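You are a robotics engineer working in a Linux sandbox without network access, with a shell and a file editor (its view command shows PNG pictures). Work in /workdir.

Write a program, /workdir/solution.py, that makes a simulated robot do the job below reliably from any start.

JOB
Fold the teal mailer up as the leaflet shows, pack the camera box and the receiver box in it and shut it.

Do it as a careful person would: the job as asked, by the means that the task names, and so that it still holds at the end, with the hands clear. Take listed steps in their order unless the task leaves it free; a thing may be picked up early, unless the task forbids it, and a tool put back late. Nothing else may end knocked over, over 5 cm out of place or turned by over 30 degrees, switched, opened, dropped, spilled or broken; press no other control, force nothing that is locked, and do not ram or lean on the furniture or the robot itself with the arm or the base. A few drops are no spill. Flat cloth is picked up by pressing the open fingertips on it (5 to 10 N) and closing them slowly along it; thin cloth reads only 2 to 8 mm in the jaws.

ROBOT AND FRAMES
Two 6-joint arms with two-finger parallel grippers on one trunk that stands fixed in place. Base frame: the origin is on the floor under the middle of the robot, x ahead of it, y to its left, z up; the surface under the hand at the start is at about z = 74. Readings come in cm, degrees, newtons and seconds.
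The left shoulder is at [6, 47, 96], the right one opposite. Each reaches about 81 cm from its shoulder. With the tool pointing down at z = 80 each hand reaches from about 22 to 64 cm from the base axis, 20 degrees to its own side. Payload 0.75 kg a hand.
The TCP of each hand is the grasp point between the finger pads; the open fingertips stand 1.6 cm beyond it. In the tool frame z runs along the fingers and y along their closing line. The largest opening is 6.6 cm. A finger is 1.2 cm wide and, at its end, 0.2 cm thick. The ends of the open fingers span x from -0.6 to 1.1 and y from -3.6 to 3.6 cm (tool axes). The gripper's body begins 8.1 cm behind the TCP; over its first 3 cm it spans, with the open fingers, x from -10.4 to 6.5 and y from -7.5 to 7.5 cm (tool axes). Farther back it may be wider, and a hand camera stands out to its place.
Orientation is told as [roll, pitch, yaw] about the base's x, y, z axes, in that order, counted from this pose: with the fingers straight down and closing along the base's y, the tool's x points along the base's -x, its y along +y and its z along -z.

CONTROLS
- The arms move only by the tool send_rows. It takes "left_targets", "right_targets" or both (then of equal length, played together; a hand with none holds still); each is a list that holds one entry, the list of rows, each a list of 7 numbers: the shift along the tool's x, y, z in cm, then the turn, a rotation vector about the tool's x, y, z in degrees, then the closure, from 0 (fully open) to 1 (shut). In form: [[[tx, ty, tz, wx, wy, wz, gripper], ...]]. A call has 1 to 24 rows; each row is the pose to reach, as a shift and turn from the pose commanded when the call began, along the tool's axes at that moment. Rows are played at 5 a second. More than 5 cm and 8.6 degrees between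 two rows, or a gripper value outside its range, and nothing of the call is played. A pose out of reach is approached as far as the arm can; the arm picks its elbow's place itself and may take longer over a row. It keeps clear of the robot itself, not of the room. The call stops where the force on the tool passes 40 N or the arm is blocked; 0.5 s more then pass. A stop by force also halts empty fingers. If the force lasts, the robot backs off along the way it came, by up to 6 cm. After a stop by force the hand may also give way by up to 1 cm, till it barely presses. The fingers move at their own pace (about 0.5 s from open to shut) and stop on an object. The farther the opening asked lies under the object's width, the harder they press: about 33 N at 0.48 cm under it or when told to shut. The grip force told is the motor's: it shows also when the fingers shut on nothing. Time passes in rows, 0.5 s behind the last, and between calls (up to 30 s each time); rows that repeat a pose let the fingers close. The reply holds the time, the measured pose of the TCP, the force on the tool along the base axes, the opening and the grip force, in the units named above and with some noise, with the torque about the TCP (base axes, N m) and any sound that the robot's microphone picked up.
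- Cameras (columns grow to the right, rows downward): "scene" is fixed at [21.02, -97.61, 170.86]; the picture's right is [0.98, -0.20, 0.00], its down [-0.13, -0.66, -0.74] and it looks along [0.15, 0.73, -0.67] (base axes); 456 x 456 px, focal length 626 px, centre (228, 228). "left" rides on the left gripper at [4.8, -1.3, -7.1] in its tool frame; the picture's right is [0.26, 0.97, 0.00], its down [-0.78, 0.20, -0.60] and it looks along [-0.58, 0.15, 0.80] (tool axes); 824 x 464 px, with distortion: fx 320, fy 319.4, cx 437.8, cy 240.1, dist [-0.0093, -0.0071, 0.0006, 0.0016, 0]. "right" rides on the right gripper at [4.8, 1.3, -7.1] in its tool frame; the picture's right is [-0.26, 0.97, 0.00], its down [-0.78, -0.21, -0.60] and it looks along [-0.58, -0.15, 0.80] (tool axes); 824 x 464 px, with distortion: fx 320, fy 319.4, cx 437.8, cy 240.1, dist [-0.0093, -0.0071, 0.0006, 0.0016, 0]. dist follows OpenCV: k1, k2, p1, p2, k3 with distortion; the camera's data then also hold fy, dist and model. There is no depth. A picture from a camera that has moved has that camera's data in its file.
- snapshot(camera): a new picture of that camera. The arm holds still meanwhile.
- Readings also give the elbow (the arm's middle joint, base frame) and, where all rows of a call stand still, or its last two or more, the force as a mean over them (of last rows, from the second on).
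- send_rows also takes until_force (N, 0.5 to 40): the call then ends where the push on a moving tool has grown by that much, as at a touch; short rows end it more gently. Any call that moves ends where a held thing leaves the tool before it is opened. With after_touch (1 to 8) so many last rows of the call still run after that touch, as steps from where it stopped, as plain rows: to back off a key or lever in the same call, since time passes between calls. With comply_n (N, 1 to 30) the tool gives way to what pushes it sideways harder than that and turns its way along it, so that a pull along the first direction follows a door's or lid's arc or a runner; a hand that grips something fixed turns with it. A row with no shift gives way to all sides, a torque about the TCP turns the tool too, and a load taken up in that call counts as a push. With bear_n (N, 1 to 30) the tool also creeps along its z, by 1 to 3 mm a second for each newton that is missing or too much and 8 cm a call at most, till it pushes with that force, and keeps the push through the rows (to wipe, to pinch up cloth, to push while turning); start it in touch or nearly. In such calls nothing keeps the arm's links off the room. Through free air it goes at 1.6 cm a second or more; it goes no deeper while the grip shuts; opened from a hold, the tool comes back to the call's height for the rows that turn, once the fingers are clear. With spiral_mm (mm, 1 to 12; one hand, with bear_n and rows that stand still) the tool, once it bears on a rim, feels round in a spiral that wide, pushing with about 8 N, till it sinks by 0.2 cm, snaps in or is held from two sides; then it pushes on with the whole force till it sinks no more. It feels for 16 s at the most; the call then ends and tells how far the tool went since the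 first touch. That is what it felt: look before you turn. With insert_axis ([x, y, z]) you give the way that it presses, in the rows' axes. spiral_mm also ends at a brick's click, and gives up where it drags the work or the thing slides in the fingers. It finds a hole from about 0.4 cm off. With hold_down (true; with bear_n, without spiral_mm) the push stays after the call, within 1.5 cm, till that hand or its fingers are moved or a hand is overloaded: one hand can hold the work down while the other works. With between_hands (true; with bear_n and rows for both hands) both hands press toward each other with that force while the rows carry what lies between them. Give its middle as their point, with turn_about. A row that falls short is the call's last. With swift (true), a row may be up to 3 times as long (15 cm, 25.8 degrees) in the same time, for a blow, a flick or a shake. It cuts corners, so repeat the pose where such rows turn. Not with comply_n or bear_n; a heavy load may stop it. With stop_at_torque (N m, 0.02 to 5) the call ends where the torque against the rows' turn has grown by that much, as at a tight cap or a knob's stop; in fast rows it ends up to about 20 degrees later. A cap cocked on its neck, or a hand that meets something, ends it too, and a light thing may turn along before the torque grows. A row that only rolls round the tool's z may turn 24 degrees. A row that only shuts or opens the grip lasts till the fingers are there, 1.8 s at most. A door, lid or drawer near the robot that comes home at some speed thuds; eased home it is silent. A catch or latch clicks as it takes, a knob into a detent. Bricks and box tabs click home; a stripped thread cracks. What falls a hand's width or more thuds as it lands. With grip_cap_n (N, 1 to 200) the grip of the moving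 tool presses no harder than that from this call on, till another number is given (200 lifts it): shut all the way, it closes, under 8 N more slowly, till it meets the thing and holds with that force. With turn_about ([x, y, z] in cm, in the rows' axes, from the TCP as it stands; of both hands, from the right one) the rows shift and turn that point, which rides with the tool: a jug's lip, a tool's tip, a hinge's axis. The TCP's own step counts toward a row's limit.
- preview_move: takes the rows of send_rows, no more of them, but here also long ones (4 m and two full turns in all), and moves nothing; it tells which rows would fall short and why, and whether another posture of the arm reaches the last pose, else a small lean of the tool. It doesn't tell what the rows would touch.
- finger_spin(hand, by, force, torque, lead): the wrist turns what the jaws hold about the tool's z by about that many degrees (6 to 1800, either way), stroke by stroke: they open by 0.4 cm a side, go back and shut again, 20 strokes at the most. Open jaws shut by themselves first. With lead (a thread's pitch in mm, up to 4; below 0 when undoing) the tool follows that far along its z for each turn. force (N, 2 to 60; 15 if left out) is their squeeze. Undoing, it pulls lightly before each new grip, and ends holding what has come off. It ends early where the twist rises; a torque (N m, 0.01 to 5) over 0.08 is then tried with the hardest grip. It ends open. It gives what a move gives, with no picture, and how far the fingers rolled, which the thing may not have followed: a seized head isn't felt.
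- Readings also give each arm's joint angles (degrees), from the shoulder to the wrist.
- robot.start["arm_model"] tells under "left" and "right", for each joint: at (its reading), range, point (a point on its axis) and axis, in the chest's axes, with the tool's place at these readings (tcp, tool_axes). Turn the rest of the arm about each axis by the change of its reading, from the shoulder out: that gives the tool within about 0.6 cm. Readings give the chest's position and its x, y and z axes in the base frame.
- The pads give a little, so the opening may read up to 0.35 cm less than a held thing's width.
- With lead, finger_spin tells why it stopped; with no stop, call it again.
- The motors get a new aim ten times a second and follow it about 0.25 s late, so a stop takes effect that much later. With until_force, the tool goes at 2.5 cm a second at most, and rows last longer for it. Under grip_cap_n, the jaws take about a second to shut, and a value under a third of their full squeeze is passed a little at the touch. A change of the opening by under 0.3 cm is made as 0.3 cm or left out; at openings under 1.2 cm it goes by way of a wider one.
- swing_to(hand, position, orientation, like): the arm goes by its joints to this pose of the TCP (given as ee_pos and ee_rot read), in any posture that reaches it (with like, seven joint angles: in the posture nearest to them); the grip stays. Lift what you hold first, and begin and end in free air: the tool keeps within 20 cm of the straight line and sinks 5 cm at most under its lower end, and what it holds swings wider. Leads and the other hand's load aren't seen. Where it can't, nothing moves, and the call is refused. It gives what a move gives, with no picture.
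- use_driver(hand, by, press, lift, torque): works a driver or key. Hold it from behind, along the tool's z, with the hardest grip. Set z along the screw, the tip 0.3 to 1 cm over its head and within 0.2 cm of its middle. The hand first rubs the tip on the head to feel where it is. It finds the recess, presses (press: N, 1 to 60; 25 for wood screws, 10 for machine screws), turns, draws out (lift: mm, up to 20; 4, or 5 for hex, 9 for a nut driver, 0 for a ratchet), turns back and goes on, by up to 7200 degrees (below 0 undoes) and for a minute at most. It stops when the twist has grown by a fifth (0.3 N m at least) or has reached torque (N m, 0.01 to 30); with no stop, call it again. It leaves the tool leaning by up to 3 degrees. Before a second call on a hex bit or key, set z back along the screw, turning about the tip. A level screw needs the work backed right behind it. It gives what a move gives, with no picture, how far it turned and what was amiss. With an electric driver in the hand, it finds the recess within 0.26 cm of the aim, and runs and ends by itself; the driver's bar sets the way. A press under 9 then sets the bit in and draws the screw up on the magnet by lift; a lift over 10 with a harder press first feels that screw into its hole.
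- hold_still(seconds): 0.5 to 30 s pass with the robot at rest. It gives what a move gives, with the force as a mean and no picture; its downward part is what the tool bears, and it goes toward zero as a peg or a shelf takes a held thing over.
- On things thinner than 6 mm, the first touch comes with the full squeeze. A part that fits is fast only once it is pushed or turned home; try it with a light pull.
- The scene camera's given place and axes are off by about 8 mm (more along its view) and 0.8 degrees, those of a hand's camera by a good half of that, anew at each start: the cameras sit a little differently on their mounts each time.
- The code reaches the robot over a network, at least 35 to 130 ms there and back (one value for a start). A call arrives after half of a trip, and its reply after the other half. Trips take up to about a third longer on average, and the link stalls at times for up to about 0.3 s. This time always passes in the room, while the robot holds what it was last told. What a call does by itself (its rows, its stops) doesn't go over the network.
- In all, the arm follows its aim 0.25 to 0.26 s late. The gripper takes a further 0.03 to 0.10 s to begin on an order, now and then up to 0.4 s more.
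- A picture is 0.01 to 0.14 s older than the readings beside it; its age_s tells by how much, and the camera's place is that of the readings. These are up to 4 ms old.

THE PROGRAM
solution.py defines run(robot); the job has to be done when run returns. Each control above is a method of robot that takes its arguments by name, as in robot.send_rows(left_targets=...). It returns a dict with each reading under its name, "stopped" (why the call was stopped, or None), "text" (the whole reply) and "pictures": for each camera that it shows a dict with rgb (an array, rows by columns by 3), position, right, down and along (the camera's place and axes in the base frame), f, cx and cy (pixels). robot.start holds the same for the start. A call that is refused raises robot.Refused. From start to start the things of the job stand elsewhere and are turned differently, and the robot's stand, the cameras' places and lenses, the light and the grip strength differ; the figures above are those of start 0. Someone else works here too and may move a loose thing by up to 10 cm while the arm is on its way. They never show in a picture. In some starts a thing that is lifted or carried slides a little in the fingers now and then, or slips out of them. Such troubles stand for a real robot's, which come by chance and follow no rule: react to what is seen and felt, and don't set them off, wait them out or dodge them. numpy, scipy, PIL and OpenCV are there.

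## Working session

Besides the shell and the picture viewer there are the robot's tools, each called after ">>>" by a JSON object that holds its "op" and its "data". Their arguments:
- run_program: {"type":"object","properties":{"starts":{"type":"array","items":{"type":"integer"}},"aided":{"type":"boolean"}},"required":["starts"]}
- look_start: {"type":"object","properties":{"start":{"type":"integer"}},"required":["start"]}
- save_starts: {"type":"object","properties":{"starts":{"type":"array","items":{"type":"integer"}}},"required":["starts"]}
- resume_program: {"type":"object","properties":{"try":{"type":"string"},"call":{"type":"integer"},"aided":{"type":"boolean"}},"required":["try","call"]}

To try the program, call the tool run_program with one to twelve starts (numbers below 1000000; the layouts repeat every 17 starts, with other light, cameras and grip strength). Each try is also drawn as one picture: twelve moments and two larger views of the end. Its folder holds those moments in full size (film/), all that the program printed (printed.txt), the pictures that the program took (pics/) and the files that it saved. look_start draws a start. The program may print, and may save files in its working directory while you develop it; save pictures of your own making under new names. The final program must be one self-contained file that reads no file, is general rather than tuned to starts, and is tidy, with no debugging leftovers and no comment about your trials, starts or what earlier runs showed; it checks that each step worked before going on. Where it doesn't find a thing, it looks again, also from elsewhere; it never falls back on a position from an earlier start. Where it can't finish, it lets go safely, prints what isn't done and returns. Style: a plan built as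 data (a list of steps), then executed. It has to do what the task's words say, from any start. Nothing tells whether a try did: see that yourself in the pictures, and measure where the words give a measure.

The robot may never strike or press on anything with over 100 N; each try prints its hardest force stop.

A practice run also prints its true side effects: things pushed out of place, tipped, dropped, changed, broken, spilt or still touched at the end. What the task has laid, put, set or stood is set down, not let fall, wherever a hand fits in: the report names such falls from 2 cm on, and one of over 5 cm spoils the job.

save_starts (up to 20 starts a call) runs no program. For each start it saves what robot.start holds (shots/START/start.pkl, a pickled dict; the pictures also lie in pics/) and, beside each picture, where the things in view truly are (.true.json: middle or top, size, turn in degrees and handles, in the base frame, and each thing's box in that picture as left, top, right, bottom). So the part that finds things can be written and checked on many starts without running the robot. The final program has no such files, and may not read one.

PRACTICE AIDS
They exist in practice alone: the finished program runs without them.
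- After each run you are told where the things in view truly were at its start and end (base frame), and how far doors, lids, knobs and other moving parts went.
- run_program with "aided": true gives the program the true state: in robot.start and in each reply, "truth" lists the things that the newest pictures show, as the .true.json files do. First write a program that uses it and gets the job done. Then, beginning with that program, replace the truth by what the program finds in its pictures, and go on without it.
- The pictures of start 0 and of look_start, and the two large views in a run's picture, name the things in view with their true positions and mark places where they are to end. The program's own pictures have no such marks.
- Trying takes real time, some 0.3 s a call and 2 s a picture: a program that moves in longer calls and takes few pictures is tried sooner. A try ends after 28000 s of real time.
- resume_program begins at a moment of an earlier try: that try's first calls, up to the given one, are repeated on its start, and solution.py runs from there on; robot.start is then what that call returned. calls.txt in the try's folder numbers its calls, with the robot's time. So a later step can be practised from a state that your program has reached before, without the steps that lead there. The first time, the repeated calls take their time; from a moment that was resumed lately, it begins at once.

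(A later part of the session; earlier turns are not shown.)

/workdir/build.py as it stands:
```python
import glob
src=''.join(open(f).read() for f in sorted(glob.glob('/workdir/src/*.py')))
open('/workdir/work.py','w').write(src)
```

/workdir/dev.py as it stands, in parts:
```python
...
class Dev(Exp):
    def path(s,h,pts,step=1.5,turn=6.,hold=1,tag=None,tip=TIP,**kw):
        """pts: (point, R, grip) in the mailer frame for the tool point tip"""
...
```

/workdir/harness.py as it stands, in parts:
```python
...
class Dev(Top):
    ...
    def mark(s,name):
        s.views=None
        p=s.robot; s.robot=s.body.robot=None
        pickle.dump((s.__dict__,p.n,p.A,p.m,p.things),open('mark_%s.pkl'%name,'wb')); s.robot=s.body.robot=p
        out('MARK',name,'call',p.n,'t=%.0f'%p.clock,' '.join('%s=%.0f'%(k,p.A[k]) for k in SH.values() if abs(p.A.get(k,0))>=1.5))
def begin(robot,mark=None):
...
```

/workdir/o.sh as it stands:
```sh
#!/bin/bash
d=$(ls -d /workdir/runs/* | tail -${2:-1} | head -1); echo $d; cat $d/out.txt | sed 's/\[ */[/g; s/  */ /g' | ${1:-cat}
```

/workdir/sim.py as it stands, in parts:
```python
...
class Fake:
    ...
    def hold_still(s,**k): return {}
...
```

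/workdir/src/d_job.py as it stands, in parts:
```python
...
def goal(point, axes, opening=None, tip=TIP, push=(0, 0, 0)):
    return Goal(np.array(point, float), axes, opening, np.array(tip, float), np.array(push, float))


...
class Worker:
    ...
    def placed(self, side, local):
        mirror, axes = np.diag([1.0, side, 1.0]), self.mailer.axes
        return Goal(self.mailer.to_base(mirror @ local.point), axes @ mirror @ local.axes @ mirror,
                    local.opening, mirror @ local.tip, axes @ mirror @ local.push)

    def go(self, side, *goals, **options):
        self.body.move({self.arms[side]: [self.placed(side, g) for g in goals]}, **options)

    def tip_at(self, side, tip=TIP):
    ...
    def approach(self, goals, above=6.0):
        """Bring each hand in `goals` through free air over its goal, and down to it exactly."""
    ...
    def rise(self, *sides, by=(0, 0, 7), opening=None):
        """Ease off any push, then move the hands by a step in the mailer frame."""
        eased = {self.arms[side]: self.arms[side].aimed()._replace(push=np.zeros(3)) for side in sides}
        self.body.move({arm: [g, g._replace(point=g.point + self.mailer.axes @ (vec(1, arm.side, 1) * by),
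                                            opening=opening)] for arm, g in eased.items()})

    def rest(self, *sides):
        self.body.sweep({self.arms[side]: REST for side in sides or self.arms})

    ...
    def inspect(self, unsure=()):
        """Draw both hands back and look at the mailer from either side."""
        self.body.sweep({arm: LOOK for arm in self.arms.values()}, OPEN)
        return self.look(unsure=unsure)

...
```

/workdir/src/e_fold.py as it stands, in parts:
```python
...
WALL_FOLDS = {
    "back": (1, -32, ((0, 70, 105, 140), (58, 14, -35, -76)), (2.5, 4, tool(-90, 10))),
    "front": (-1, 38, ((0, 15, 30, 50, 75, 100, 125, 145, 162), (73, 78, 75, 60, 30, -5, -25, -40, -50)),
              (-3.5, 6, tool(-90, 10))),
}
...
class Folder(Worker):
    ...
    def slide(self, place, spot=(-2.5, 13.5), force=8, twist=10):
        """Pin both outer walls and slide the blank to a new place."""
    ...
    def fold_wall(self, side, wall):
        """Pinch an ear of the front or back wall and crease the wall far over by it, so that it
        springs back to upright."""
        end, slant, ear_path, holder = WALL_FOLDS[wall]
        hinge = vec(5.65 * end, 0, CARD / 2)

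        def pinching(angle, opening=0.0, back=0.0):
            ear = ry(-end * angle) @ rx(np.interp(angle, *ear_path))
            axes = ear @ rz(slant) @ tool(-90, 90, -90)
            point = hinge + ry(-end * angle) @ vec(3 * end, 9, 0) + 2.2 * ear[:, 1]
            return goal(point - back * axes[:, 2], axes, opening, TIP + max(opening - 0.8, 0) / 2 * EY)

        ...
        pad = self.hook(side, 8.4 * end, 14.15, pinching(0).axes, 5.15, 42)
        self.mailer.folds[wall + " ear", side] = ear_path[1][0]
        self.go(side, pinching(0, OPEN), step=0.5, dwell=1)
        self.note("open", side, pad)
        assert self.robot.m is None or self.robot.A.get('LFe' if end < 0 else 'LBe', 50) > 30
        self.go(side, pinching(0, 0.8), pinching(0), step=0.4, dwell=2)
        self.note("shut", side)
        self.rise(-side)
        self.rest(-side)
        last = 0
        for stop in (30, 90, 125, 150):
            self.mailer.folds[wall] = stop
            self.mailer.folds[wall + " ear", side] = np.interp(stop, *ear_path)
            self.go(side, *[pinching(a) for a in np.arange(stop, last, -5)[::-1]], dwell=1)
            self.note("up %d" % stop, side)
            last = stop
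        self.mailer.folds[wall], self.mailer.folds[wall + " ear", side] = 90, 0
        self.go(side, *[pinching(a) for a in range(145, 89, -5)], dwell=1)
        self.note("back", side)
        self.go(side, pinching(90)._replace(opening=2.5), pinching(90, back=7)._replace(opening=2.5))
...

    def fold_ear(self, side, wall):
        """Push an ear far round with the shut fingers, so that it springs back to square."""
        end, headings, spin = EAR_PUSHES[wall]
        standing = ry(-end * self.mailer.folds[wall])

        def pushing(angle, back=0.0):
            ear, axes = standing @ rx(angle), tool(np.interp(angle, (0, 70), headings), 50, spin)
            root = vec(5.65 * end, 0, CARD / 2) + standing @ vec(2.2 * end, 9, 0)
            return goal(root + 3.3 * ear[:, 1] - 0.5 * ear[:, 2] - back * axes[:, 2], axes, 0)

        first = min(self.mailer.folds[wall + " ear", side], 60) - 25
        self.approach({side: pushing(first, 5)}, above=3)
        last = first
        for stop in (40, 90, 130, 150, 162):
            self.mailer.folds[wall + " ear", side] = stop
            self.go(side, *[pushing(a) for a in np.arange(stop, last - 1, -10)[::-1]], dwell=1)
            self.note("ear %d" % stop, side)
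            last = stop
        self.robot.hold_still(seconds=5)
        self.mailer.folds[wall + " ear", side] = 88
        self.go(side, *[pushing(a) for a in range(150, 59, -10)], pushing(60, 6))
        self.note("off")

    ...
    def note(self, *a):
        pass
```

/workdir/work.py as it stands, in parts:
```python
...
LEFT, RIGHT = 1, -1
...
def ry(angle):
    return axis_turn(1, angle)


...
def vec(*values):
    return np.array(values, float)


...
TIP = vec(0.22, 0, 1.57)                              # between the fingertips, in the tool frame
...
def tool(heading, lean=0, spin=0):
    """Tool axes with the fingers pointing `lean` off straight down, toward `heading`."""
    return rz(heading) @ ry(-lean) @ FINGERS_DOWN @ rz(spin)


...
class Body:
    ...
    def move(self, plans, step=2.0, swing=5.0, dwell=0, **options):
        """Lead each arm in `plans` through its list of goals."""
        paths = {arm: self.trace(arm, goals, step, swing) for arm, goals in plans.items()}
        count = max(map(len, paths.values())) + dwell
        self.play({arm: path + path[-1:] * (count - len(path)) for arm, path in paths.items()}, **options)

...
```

```bash
cd /workdir
python3 - <<'E'
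s=open('src/e_fold.py').read()
s=s.replace("end, slant, ear_path, holder = WALL_FOLDS[wall]","end, slant, ear_path, holder, presser = WALL_FOLDS[wall]")
s=s.replace("(2.5, 4, tool(-90, 10))),","(2.5, 4, tool(-90, 10)), tool(0, 0)),").replace("(-3.5, 6, tool(-90, 10))),","(-3.5, 6, tool(-90, 10)), tool(0, 10, 180)),")
a=s.index("        last = 0\n        for stop in (30, 90"); b=s.index("    def fold_ear(")
s=s[:a]+'''
        def pressing(angle, force=0):
            wall_axes = ry(-end * angle)
            return goal(hinge + wall_axes @ vec(4.5 * end, 5, -0.3), presser, 0, TIP, force * wall_axes[:, 2])

        def shape(angle):
            self.mailer.folds[wall], self.mailer.folds[wall + " ear", side] = angle, np.interp(angle, *ear_path)

        shape(135)
        self.go(side, *[pinching(a) for a in range(5, 136, 5)], dwell=1)
        self.note("up", side)
        self.approach({-side: pressing(122)}, above=4)
        self.go(-side, pressing(135))
        for stop in (145, 155, 165):
            shape(stop)
            self.both({side: [pinching(a) for a in (stop - 5, stop)], -side: [pressing(a, 3) for a in (stop - 5, stop)]}, dwell=1)
            self.note("over %d" % stop, -side)
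        self.robot.hold_still(seconds=5)
        shape(135)
        angles = range(160, 134, -5)
        self.both({side: [pinching(a) for a in angles], -side: [pressing(a) for a in angles]})
        self.rise(-side, by=(0, 2, 6))
        self.rest(-side)
        shape(80)
        self.go(side, *[pinching(a) for a in range(130, 79, -5)], dwell=1)
        self.note("back", side)
        self.go(side, pinching(80)._replace(opening=2.5), pinching(80, back=7)._replace(opening=2.5))
        self.note("off", side)

'''+s[b:]
s=s.replace("self.rest(-side)\n\n\n","self.rest(-side)\n\n")
open('src/e_fold.py','w').write(s)
s=open('src/d_job.py').read()
s=s.replace('''    def go(self, side, *goals, **options):
        self.body.move({self.arms[side]: [self.placed(side, g) for g in goals]}, **options)
''','''    def both(self, plans, **options):
        self.body.move({self.arms[side]: [self.placed(side, g) for g in goals] for side, goals in plans.items()},
                       **options)

    def go(self, side, *goals, **options):
        self.both({side: goals}, **options)
''')
open('src/d_job.py','w').write(s)
E
python3 build.py; cat > solution.py <<'E'
import sys; sys.path.insert(0,'/workdir')
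from harness import *
@guarded
def run(robot):
    j=begin(robot,'031_start6:slid')
    j.inspect()
    j.fold_wall(LEFT,'back')
    j.inspect({'back':range(60,110,5),('back ear',1):range(-40,40,5),('back ear',-1):range(-40,40,5)}); j.mark('B')
    j.slide((41,0,0),twist=55); j.inspect({'back':range(60,110,5)})
    j.fold_wall(LEFT,'front')
    j.inspect({'front':range(60,110,5),('front ear',1):range(-30,40,5),('front ear',-1):range(-30,40,5)}); j.mark('F')
E
python3 sim.py
```

```text
['fold_wall:812', 'run:7'] {'l leaflet': 57.4} [35 59 57 39 82  9]
['fold_wall:815', 'run:7'] {'l leaflet': 57.5} [32 58 62 39 80  4]
['fold_wall:828', 'run:7'] {'l leaflet': 57.2, 'l table': 2.0} [  44   38   90   23   52 -143]
['fold_wall:830', 'run:7'] {'hands': 3.8} [55 41 79  1 58 60]
['fold_wall:831', 'run:7'] {'hands': 3.9} [56 41 80  1 57 61]
['fold_wall:834', 'run:7'] {'hands': 2.7} [  49   34   94   12   44 -137] [57 41 81  1 56 61]
['fold_wall:834', 'run:7'] {'hands': 3.0} [  53   31  102    1   32 -127] [57 42 82  1 55 62]
['fold_wall:834', 'run:7'] {'hands': 2.8} [  57   29  109  -20   21 -105] [58 42 82  1 53 62]
['fold_wall:839', 'run:7'] {'l mount-Lid': 0.3, 'l mount-T': 0.4, 'l mount-Lw': 0.9, 'r finger-Lid': -0.1, 'r cam-Rw': 0.8, 'hands': 2.7, 'l finger-LBe': 0.4} [  44   38   90   23   52 -143] [56 41 80  1 57 61]
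['fold_wall:840', 'run:7'] {'hands': 3.9} [55 32 83  1 62 60]
['fold_wall:843', 'run:7'] {'l rail-Lid': -0.0, 'l finger-LBe': 0.4, 'l wrist-Lw': 0.0, 'l rail-Lw': -0.1, 'l finger-Lw': -0.1, 'l mount-Lw': 1.1, 'l table': 2.0} [  29   42  108   86   53 -133]
['fold_wall:845', 'run:7'] {'l table': 2.0} [  20   34  113   77   58 -130]
['slide:778', 'run:9'] {'l mount-Lid': 1.1} [ 56  33 105  -2  41   1] [ 57  31 108   1  39   3]
['fold_wall:828', 'run:10'] {'l finger-LFe': 0.4, 'l table': 1.3} [ 34  35 109  68  41 115]
['fold_wall:834', 'run:10'] {'l cam-Lw': -0.1, 'l cam-LBe': 1.1} [ 33  46  85  44  65 166] [  54   46   75   -9   52 -118]
['fold_wall:839', 'run:10'] {'l cam-Lw': 0.3, 'l finger-LFe': 0.3} [ 34  35 109  68  41 115] [  56   43   77   -9   53 -117]
['fold_wall:843', 'run:10'] {'l table': 1.3} [ 31  38 109  73  48  33]
calls 63 rows 623
```

```bash
cd /workdir; sed -i 's/for stop in (145, 155, 165):/for stop in (145, 155, 162):/; s/-25, -40, -50))/-25, -42, -58))/; s/angles = range(160, 134, -5)/angles = range(155, 134, -5)/' src/e_fold.py; python3 build.py; python3 sim.py | grep "run:10"
```

```text
['fold_wall:828', 'run:10'] {'l finger-LFe': 0.4, 'l table': 1.3} [ 34  35 109  68  41 117]
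['fold_wall:834', 'run:10'] {'l lim5': -2.1, 'l cam-Lw': 0.6} [ 36  44  85  37  61 177] [  54   46   75   -9   52 -118]
['fold_wall:839', 'run:10'] {'l lim5': 4.2, 'l finger-LFe': 0.4} [ 34  35 109  68  41 117] [  56   43   77   -9   53 -117]
['fold_wall:843', 'run:10'] {'l table': 1.3} [ 31  38 109  73  48  33]
```

>>> {"op": "resume_program", "data": {"try": "031_start6", "call": 54, "aided": true}}

```text
start 6: the program ran to its end; ended at 116 s after 20 calls; force stops 0; side effects: parcel is still touched; picture: runs/057_start6/film.png
truly, at the start (base frame, cm): teal mailer middle [33.6, 1.6, 74.1], turned -104.0 degrees; camera box middle [30.4, 32.8, 75.0], turned 107.0 degrees; teal mailer inside top [34.0, 1.5, 74.3], turned -104.0 degrees; receiver box middle [32.2, -37.0, 74.9], turned 0.0 degrees; teal mailer right wall top middle [29.7, -13.9, 74.1], turned to 0.0 degrees (shut 90.0, open 0.0); teal mailer right outer wall middle [30.5, -10.5, 74.1], turned to -0.0 degrees (shut 90.0, open 0.0); teal mailer right inner wall middle [28.8, -17.2, 74.1], turned to 0.0 degrees (shut 90.0, open 0.0); teal mailer right back ear middle [39.2, -11.7, 74.1], turned to 0.0 degrees (shut 90.0, open 0.0); teal mailer right front ear middle [22.4, -7.4, 74.1], turned to -0.0 degrees (shut 90.0, open 0.0); teal mailer left outer wall middle [36.7, 13.7, 74.1], turned to -0.0 degrees (shut 90.0, open 0.0); teal mailer left front ear middle [28.0, 14.9, 74.1], turned to -0.0 degrees (shut 90.0, open 0.0); teal mailer left wall top middle [37.5, 17.1, 74.1], turned to 0.0 degrees (shut 90.0, open 0.0); teal mailer right lid wing middle [48.0, -12.9, 74.1], turned to 0.0 degrees (shut 90.0, open 0.0); teal mailer back wall middle [42.1, -0.6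, 74.1], turned to -0.0 degrees (shut 90.0, open 0.0); teal mailer left inner wall middle [38.4, 20.4, 74.1], turned to 0.0 degrees (shut 90.0, open 0.0); teal mailer front wall middle [25.1, 3.8, 74.1], turned to 0.0 degrees (shut 90.0, open 0.0)
truly, at the end (base frame, cm): teal mailer middle [31.3, -0.1, 74.1], turned -93.0 degrees; camera box middle [30.4, 32.8, 75.0], turned 107.0 degrees; teal mailer inside top [31.7, -0.1, 74.3], turned -93.0 degrees; receiver box middle [32.2, -37.0, 74.9], turned 0.0 degrees; teal mailer left back ear middle [40.6, 10.9, 74.2], turned to 0.0 degrees (shut 90.0, open 0.0); teal mailer back wall middle [40.1, -0.6, 74.1], turned to 0.0 degrees (shut 90.0, open 0.0); teal mailer left lid wing middle [49.4, 9.5, 74.2], turned to 0.0 degrees (shut 90.0, open 0.0); teal mailer right outer wall middle [30.7, -12.6, 74.2], turned to 0.0 degrees (shut 90.0, open 0.0); teal mailer right back ear middle [39.4, -12.0, 74.2], turned to 0.1 degrees (shut 90.0, open 0.0); teal mailer left outer wall middle [32.0, 12.4, 74.2], turned to 0.0 degrees (shut 90.0, open 0.0); teal mailer front wall middle [22.6, 0.4, 74.2], turned to 0.1 degrees (shut 90.0, open 0.0); teal mailer lid middle [48.8, -1.0, 74.2], turned to -0.0 degrees (shut 90.0, open 0.0); teal mailer right wall top middle [30.5, -16.0, 74.2], turned to 0.5 degrees (shut 90.0, open 0.0); teal mailer left wall top middle [32.2, 15.9, 74.2], turned to 0.6 degrees (shut 90.0, open 0.0); teal mailer right front ear middle [22.1, -11.1, 74.2], turned to 0.1 degrees (shut 90.0, open 0.0); teal mailer left inner wall middle [32.4, 19.3, 74.2], turned to -0.0 degrees (shut 90.0, open 0.0)
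truly, parts that move: teal mailer right wall top turns from 90 (shut) to 0 (open) degrees: 0 at the start, 0 to 0.5 on the way, 0.5 at the end; teal mailer right outer wall turns from 90 (shut) to 0 (open) degrees: -0 at the start, -0 to -0 on the way, 0 at the end; teal mailer right inner wall turns from 90 (shut) to 0 (open) degrees: 0 at the start, 0 to 0 on the way, -0 at the end; teal mailer right back ear turns from 90 (shut) to 0 (open) degrees: 0 at the start, 0 to 0.1 on the way, 0.1 at the end; teal mailer right front ear turns from 90 (shut) to 0 (open) degrees: -0 at the start, -0 to 0.1 on the way, 0.1 at the end; teal mailer left outer wall turns from 90 (shut) to 0 (open) degrees: -0 at the start, -0 to -0 on the way, 0 at the end; teal mailer left front ear turns from 90 (shut) to 0 (open) degrees: -0 at the start, -0 to 0.1 on the way, 0.1 at the end; teal mailer left wall top turns from 90 (shut) to 0 (open) degrees: 0 at the start, 0 to 0.6 on the way, 0.6 at the end
```

```bash
cd /workdir; ./o.sh
```

```text
/workdir/runs/057_start6
58 look [30.8 -0.2 -3.2] d [-0.5 -0.1 -0.2] n 338 0.2s
68 down l tip[8.4 14.7 0.3] e[-0. 0.1 0.1] F[-7 5 10] w6.51/0 M=(31.3,-0.1,74.1,-3.0,0)
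69 at l tip[8.2 14.1 0.3] e[-0.2 -0.1 0.1] F[-5 7 3] w6.61/1 
70 arc l tip[8.2 14.1 0.5] e[-0.2 -0.1 -0.2] F[7 -1 -6] w6.61/1 LBe=2
71 arc l tip[7.6 13. 1.8] e[-0.8 -0.8 -0.1] F[2 -2 -4] w6.58/0 LBe=0
72 arc l tip[7.8 12.5 3.1] e[-0.7 -0.6 -0.4] F[4 -1 -5] w6.58/0 
73 arc l tip[7.7 12.3 3.2] e[-0.7 -0.5 -0.4] F[2 0 -6] w6.58/0 
74 open l tip[9. 10.4 1.5] e[-0.1 0.1 -0.1] F[-9 6 4] w6.58/0 
EXC AssertionError() [('run', 7), ('fold_wall', 814)]
```

```bash
cd /workdir && ls && wc -l src/*.py && cat solution.py
```

```text
__pycache__
build.py
cl.py
dev.py
fake.py
harness.py
lg.py
lib.py
mont.py
o.sh
old
opt.py
pics
runs
shots
sim.py
solution.py
src
st3.py
start0
t1.py
t10.py
t2.py
t3.py
t4.py
t5.py
t6.py
t7.py
t8.py
t9.py
vis.py
work.py
  287 src/a_base.py
  106 src/b_model.py
  229 src/c_vision.py
  103 src/d_job.py
  199 src/e_fold.py
  924 total
import sys; sys.path.insert(0,'/workdir')
from harness import *
@guarded
def run(robot):
    j=begin(robot,'031_start6:slid')
    j.inspect()
    j.fold_wall(LEFT,'back')
    j.inspect({'back':range(60,110,5),('back ear',1):range(-40,40,5),('back ear',-1):range(-40,40,5)}); j.mark('B')
    j.slide((41,0,0),twist=55); j.inspect({'back':range(60,110,5)})
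    j.fold_wall(LEFT,'front')
    j.inspect({'front':range(60,110,5),('front ear',1):range(-30,40,5),('front ear',-1):range(-30,40,5)}); j.mark('F')
```

```bash
cd /workdir && cat src/a_base.py src/b_model.py
```

```text
"""Fold the teal mailer, pack the camera box and the receiver box in it and shut it.

Lengths are in cm, angles in degrees, forces in newtons.  The mailer frame has its origin on the
table under the middle of the mailer's floor, X toward the lid, Y to the left and Z up.
"""
from collections import namedtuple

import cv2
import numpy as np
from scipy import ndimage
from scipy.spatial.transform import Rotation

TABLE = 74.0
LEFT, RIGHT = 1, -1
EX, EY, EZ = np.eye(3)


class Trouble(Exception):
    """A move or a look did not go as planned."""


# ---------------------------------------------------------------------------------- geometry

def turn(vector):
    return Rotation.from_rotvec(vector, degrees=True).as_matrix()


def turn_vector(matrix):
    return Rotation.from_matrix(matrix).as_rotvec(degrees=True)


def axis_turn(axis, angle):
    c, s = np.cos(np.radians(angle)), np.sin(np.radians(angle))
    i, j = (axis + 1) % 3, (axis + 2) % 3
    matrix = np.eye(3)
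    matrix[i, i], matrix[i, j], matrix[j, i], matrix[j, j] = c, -s, s, c
    return matrix


def rx(angle):
    return axis_turn(0, angle)


def ry(angle):
    return axis_turn(1, angle)


def rz(angle):
    return axis_turn(2, angle)


def cos(angle):
    return np.cos(np.radians(angle))


def sin(angle):
    return np.sin(np.radians(angle))


def bearing(vector):
    return np.degrees(np.arctan2(vector[1], vector[0]))


def wrap(angle, period=360):
    return (angle + period / 2) % period - period / 2


def vec(*values):
    return np.array(values, float)


def robust_fit(residuals, x, mean, spread, scale, rounds=4):
    """Gauss-Newton with Cauchy weights and a Gaussian prior; returns the fit and its spread."""
    x, prior = np.array(x, float), np.diag(1 / np.asarray(spread, float) ** 2)
    for _ in range(rounds):
        r = residuals(x)
        jacobian = np.array([(residuals(x + d) - r) / 0.01 for d in 0.01 * np.eye(len(x))]).T
        weighted = jacobian / (scale ** 2 + r ** 2)[:, None]
        normal = weighted.T @ jacobian + prior
        x -= np.linalg.solve(normal, weighted.T @ r + prior @ (x - mean))
    return x, np.sqrt(np.diag(np.linalg.inv(normal)))


# -------------------------------------------------------------------------------------- arms

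FINGERS_DOWN = np.diag([-1.0, 1.0, -1.0])
FLANGE = np.array([[0.0, 0.0, 1.0], [0.0, 1.0, 0.0], [-1.0, 0.0, 0.0]])
UPPER_ARM, ELBOW_OFFSET, FOREARM, HAND = 30.594, 11.31, 30.0, 20.0
JOINT_RANGE = np.array([[-175, 175], [-104, 70], [2, 178], [-175, 175], [-105, 126], [-175, 175]])
JOINT_STIFFNESS = vec(66, 210, 210, 40, 150, 10)      # N m per radian
OPEN = 6.6
TIP = vec(0.22, 0, 1.57)                              # between the fingertips, in the tool frame

# A goal for a hand: the tool's point `tip` goes to `point`, with these axes and this opening,
# while the hand pushes with the force `push`.
Goal = namedtuple("Goal", "point axes opening tip push", defaults=(None, TIP, np.zeros(3)))


def tool(heading, lean=0, spin=0):
    """Tool axes with the fingers pointing `lean` off straight down, toward `heading`."""
    return rz(heading) @ ry(-lean) @ FINGERS_DOWN @ rz(spin)


class Arm:
    """Kinematics of one arm, with its calibration and a model of its soft, sticky joints."""

    def __init__(self, side, start):
        self.side, self.name = side, "left" if side == LEFT else "right"
        self.shoulder = np.array(start["chest position"], float) + vec(6, 47 * side, 0)
        axes = Rotation.from_euler("xyz", start[self.name + "_ee_rot"], degrees=True).as_matrix() @ FINGERS_DOWN
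        camera = start["pictures"][self.name]
        self.mount = (axes.T @ np.subtract(camera["position"], start[self.name + "_ee_pos"]),
                      axes.T @ np.array([camera["right"], camera["down"], camera["along"]], float).T)
        self.offsets, self.shift, self.tool_shift = np.zeros(6), np.zeros(3), np.zeros(3)
        self.camera_error = np.zeros(6)
        self.trim, self.slack = np.zeros(6), np.zeros(6)
        self.opening, self.push = OPEN, np.zeros(3)
        self.joints = self.rounding = self.width = self.grip = self.aim = self.command = None

    def chain(self, q):
        """Points on the six joint axes, their directions, and the pose of the tool."""
        waist = rz(-self.side * q[0])
        elbow = self.shoulder + waist @ ry(q[1] + ELBOW_OFFSET) @ EZ * UPPER_ARM
        forearm = waist @ ry(q[1] + q[2] - 90)
        wrist = elbow + forearm[:, 0] * FOREARM
        rolled = forearm @ rx(-self.side * q[3])
        axes = rolled @ ry(q[4]) @ rx(-self.side * q[5]) @ FLANGE
        points = np.array([self.shoulder, self.shoulder, elbow, wrist, wrist, wrist])
        directions = np.array([-self.side * EZ, waist[:, 1], waist[:, 1], -self.side * forearm[:, 0],
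                               rolled[:, 1], -self.side * axes[:, 2]])
        return points, directions, (wrist + HAND * axes[:, 2], axes)

    def read_pose(self, q):
        """The tool's pose as the robot reckons it from its joints."""
        return self.chain(q)[2]

    def true_pose(self, q):
        point, axes = self.read_pose(q + self.offsets)
        return point + self.shift + axes @ self.tool_shift, axes

    def true_mount(self):
        return self.mount[0] + self.camera_error[:3], turn(self.camera_error[3:]) @ self.mount[1]

    def camera_pose(self, q):
        (point, axes), (offset, facing) = self.true_pose(q), self.true_mount()
        return point + axes @ offset, axes @ facing

    def solve(self, point, axes):
        """The joint readings that truly put the tool at this pose."""
        return self.invert(point - self.shift - axes @ self.tool_shift, axes) - self.offsets

    def invert(self, point, axes):
        """The inverse of read_pose, for the posture with the elbow up and the wrist bent down."""
        reach = point - HAND * axes[:, 2] - self.shoulder
        length = np.linalg.norm(reach)
        if length > UPPER_ARM + FOREARM - 0.6:
            raise Trouble("a pose is out of the %s arm's reach" % self.name)
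        lift = np.arccos((UPPER_ARM ** 2 + length ** 2 - FOREARM ** 2) / (2 * UPPER_ARM * length))
        bend = np.arccos((UPPER_ARM ** 2 + FOREARM ** 2 - length ** 2) / (2 * UPPER_ARM * FOREARM))
        q1 = np.degrees(np.arccos(reach[2] / length) - lift) - ELBOW_OFFSET
        q2 = 180 - np.degrees(bend) + ELBOW_OFFSET
        wrist = (rz(bearing(reach)) @ ry(q1 + q2 - 90)).T @ axes @ FLANGE.T
        u, v, w = Rotation.from_matrix(wrist).as_euler("XYX", degrees=True)
        return vec(-self.side * bearing(reach), q1, q2, -self.side * u, v, -self.side * w)

    def command_for(self, q, push):
        """The pose to command so that the joints come to q against sag, friction and the push."""
        points, directions, (point, axes) = self.chain(q)
        lever = np.cross(point - 10 * axes[:, 2] - points, -EZ)
        weight = (lever * directions).sum(1)
        sag = vec(0, 0.025, 0.004, 0, 0, 0) * weight
        friction = vec(0.13, 0.08, 0.33, 0.17, 0.18, 0.05) + vec(0, 0.014, 0, 0, 0, 0) * abs(weight)
        torque = (np.cross(point + TIP[2] * axes[:, 2] - points, push) * directions).sum(1) / 100
        self.slack = np.clip(self.slack + (q - self.aim) / 0.15, -1, 1)
        self.aim, self.push = q, push
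        lead = np.degrees(torque / JOINT_STIFFNESS) + friction * self.slack - sag + self.trim
        return self.read_pose(q + lead)

    def at(self, tip=TIP):
        """Where a point of the tool truly is."""
        point, axes = self.true_pose(self.joints)
        return point + self.rounding + axes @ tip

    def aimed(self, tip=TIP):
        """The goal that the hand was last sent to."""
        point, axes = self.true_pose(self.aim)
        return Goal(point + axes @ tip, axes, self.opening, tip, self.push)


class Body:
    """Both arms: turns goals in the base frame into rows and plays them."""

    def __init__(self, robot):
        self.robot = robot
        self.arms = {side: Arm(side, robot.start) for side in (LEFT, RIGHT)}
        self.take(robot.start)
        self.restart()

    def take(self, reply):
        self.reply = reply
        for arm in self.arms.values():
            arm.joints = np.delete(np.array(reply[arm.name + "_joint angles"], float), 2)
            arm.rounding = reply[arm.name + "_ee_pos"] - arm.read_pose(arm.joints)[0]
            arm.width, arm.grip = reply[arm.name + "_gripper_width"], reply[arm.name + "_finger_force"]

    def restart(self):
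        """Go on from where the arms are, as the robot does after a stop."""
        for arm in self.arms.values():
            arm.aim, arm.push, arm.trim = arm.joints, np.zeros(3), np.zeros(6)
            arm.command = arm.read_pose(arm.joints)

    def anchor(self, arm):
        """Give the hand an absolute command, so that the commanded pose is known exactly."""
        arm.command = point, axes = arm.command_for(arm.aim, np.zeros(3))
        angles = Rotation.from_matrix(axes @ FINGERS_DOWN).as_euler("xyz", degrees=True)
        self.take(self.robot.swing_to(hand=arm.name, position=point.tolist(), orientation=angles.tolist(),
                                      like=np.insert(arm.aim, 2, 0).tolist()))

    def play(self, paths, **options):
        """Play equally long lists of (joints, opening, push), one for each moving arm."""
        for first in range(0, len(next(iter(paths.values()))), 24):
            targets = {}
            for arm, path in paths.items():
                origin, axes = arm.command
                rows = []
                for q, arm.opening, push in path[first:first + 24]:
                    arm.command = arm.command_for(q, push)
                    rows.append([*(axes.T @ (arm.command[0] - origin)).tolist(),
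                                 *turn_vector(axes.T @ arm.command[1]).tolist(),
                                 float(np.clip(1 - arm.opening / OPEN, 0, 1))])
                targets[arm.name + "_targets"] = [rows]
            self.take(self.robot.send_rows(**targets, **options))
            short = [key for key, value in self.reply.items() if "out of reach" in key and value]
            if self.reply["stopped"] or short:
                self.restart()
                raise Trouble("a move was cut short: %s" % (self.reply["stopped"] or short[0]))

    @staticmethod
    def trace(arm, goals, step, swing):
        """Rows that lead the tool through the goals in straight lines."""
        q, opening, push, path = arm.aim, arm.opening, arm.push, []
        for goal in goals:
            point, axes = arm.true_pose(q)
            point = point + axes @ goal.tip
            twist = turn_vector(axes.T @ goal.axes)
            width = opening if goal.opening is None else goal.opening
            count = 1 + int(max(np.linalg.norm(goal.point - point) / step, np.linalg.norm(twist) / swing,
                                np.linalg.norm(goal.push - push) / 4) - 1e-3)
            for k in np.arange(1, count + 1) / count:
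                turned = axes @ turn(k * twist)
                q = arm.solve(point + k * (goal.point - point) - turned @ goal.tip, turned)
                path.append((q, opening + k * (width - opening), push + k * (goal.push - push)))
            opening, push = width, goal.push
        return path

    def move(self, plans, step=2.0, swing=5.0, dwell=0, **options):
        """Lead each arm in `plans` through its list of goals."""
        paths = {arm: self.trace(arm, goals, step, swing) for arm, goals in plans.items()}
        count = max(map(len, paths.values())) + dwell
        self.play({arm: path + path[-1:] * (count - len(path)) for arm, path in paths.items()}, **options)

    def sweep(self, targets, opening=None):
        """Take each arm to its target joints along a straight line in joint space."""
        def rows_needed(arm, q):
            poses = [arm.read_pose(arm.aim + k * (q - arm.aim)) for k in np.linspace(0, 1, 9)]
            return max(max(np.linalg.norm(b[0] - a[0]) / 3.2, np.linalg.norm(turn_vector(a[1].T @ b[1])) / 6.5)
                       for a, b in zip(poses, poses[1:])) * 8

        for arm in targets:
            arm.trim = np.zeros(6)
        count = 1 + int(max(rows_needed(arm, q) for arm, q in targets.items()))
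        self.play({arm: [(arm.aim + k / count * (q - arm.aim), arm.opening if opening is None else opening,
                          np.zeros(3)) for k in range(1, count + 1)] for arm, q in targets.items()})

    def settle(self, *arms, within=0.12):
        """Trim away what is left between aim and reading; for hands in free air only."""
        for _ in range(3):
            off = [arm for arm in arms if np.linalg.norm(arm.at() - arm.aimed().point) > within]
            if not off:
                break
            for arm in off:
                lack = arm.aim - arm.joints
                way = np.where(np.abs(lack) > 0.08, np.sign(lack), arm.slack)
                arm.trim, arm.slack = np.clip(arm.trim + 0.9 * lack * (way == arm.slack), -1, 1), way
            self.play({arm: [(arm.aim, arm.opening, arm.push)] for arm in off})
        for arm in arms:
            arm.trim = np.zeros(6)


# ------------------------------------------------------------------------------ the mailer

CARD = 0.3


def arc(x, y, radius, start, end, count):
    return [(x + radius * cos(a), y + radius * sin(a)) for a in np.linspace(start, end, count)]


def mirrored(half):
    return half + [(x, -y) for x, y in reversed(half)]


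# A panel of the flat blank: its parent, a point on its crease, the crease's axis, its outline.
Panel = namedtuple("Panel", "parent pivot axis outline")


def blank_panels():
    panels = {
        "floor": Panel(None, (0, 0), EZ, mirrored([(-5.65, 9.33), (5.65, 9.33)])),
        "front": Panel("floor", (-5.65, 0), EY,
                       mirrored(arc(-11.9, 0, 1, 15, 90, 4) + [(-11.9, 8.97), (-5.65, 8.97)])),
        "back": Panel("floor", (5.65, 0), -EY, mirrored([(5.65, 8.97), (11.95, 8.97)])),
        "lid": Panel("back", (11.95, 0), -EY, mirrored([(11.95, 8.2), (23.0, 8.2)])),
        "tuck": Panel("lid", (23.0, 0), -EY, mirrored([(23.0, 7.7)] + arc(26.55, 5.7, 2, 90, 0, 4))),
    }
    ear = [(5.97, 8.97), (6.03, 13.6), (6.3, 14.15), (10.25, 14.15), (11.55, 11.7), (11.7, 8.97)]
    wing = [(12.1, 8.2), (12.6, 9.75), (13.55, 11.15), (15.05, 12.5), (16.8, 13.55), (20.4, 13.55), (22.15, 8.2)]
    for side in (LEFT, RIGHT):
        for name, parent, crease, outline in (
                ("front ear", "front", 9.0, [(-x, y) for x, y in ear]),
                ("back ear", "back", 9.0, ear),
                ("wing", "lid", 8.17, wing),
                ("outer", "floor", 9.33, [(-5.8, 9.33), (-5.8, 15.63), (5.8, 15.63), (5.8, 9.33)]),
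                ("top", ("outer", side), 15.63, [(-5.33, 15.63), (-5.33, 16.3), (5.33, 16.3), (5.33, 15.63)]),
                ("inner", ("top", side), 16.3, [(-5.33, 16.3), (-5.13, 22.43), (5.13, 22.43), (5.33, 16.3)])):
            panels[name, side] = Panel(parent, (0, side * crease), side * EX, [(x, side * y) for x, y in outline])
    return panels


PANELS = blank_panels()


class Mailer:
    """Where the mailer lies (x, y, yaw) and how far each panel is folded."""

    def __init__(self, place, folds=None):
        self.place = np.array(place, float)
        self.folds = {name: 0.0 for name in PANELS} if folds is None else dict(folds)

    @property
    def axes(self):
        return rz(self.place[2])

    def to_base(self, points):
        return np.asarray(points, float) @ self.axes.T + vec(*self.place[:2], TABLE)

    def from_base(self, points):
        return (np.asarray(points, float) - vec(*self.place[:2], TABLE)) @ self.axes

    def frames(self):
        """For each panel, the turn and shift that take the flat blank's points to the base frame."""
        frames = {None: (self.axes, vec(*self.place[:2], TABLE))}
        for name, panel in PANELS.items():
            axes, origin = frames[panel.parent]
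            pivot, index = vec(*panel.pivot, CARD / 2), int(np.abs(panel.axis).argmax())
            folded = axes @ axis_turn(index, panel.axis[index] * self.folds[name])
            frames[name] = folded, origin + (axes - folded) @ pivot
        return frames


def edge_samples(outline, step=0.6, margin=0.3):
    """Points along an outline, and the outward normal at each."""
    corners = np.array(outline, float)
    following = np.roll(corners, -1, 0)
    sense = np.sign((corners[:, 0] * following[:, 1] - corners[:, 1] * following[:, 0]).sum())
    points, normals = [], []
    for a, b in zip(corners, following):
        length = np.linalg.norm(b - a)
        count = int((length - 2 * margin) / step + 1) if length > 2 * margin else 0
        along = (b - a) / length
        for k in range(count):
            points.append((a + b) / 2 + along * step * (k - (count - 1) / 2))
            normals.append(sense * vec(along[1], -along[0]))
    return np.array(points), np.array(normals)


def all_edges():
    """Samples of all panels' outlines: the panel of each, its point and its normal in the flat blank."""
    samples = [edge_samples(panel.outline) for panel in PANELS.values()]
    owners = np.concatenate([[index] * len(points) for index, (points, _) in enumerate(samples)])
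    return (owners, *(np.pad(np.concatenate(part), ((0, 0), (0, 1))) for part in zip(*samples)))


def panel_map():
    """The flat blank as a raster of millimetres that holds each panel's number, from 1 on."""
    raster = np.zeros((601, 601), np.uint8)
    for index, panel in enumerate(PANELS.values()):
        cv2.fillPoly(raster, [np.round(10 * np.array(panel.outline)[:, ::-1] + 300).astype(np.int32)], index + 1)
    return raster


EDGE_OWNER, EDGE_POINT, EDGE_NORMAL = all_edges()
PANEL_MAP = panel_map()
```

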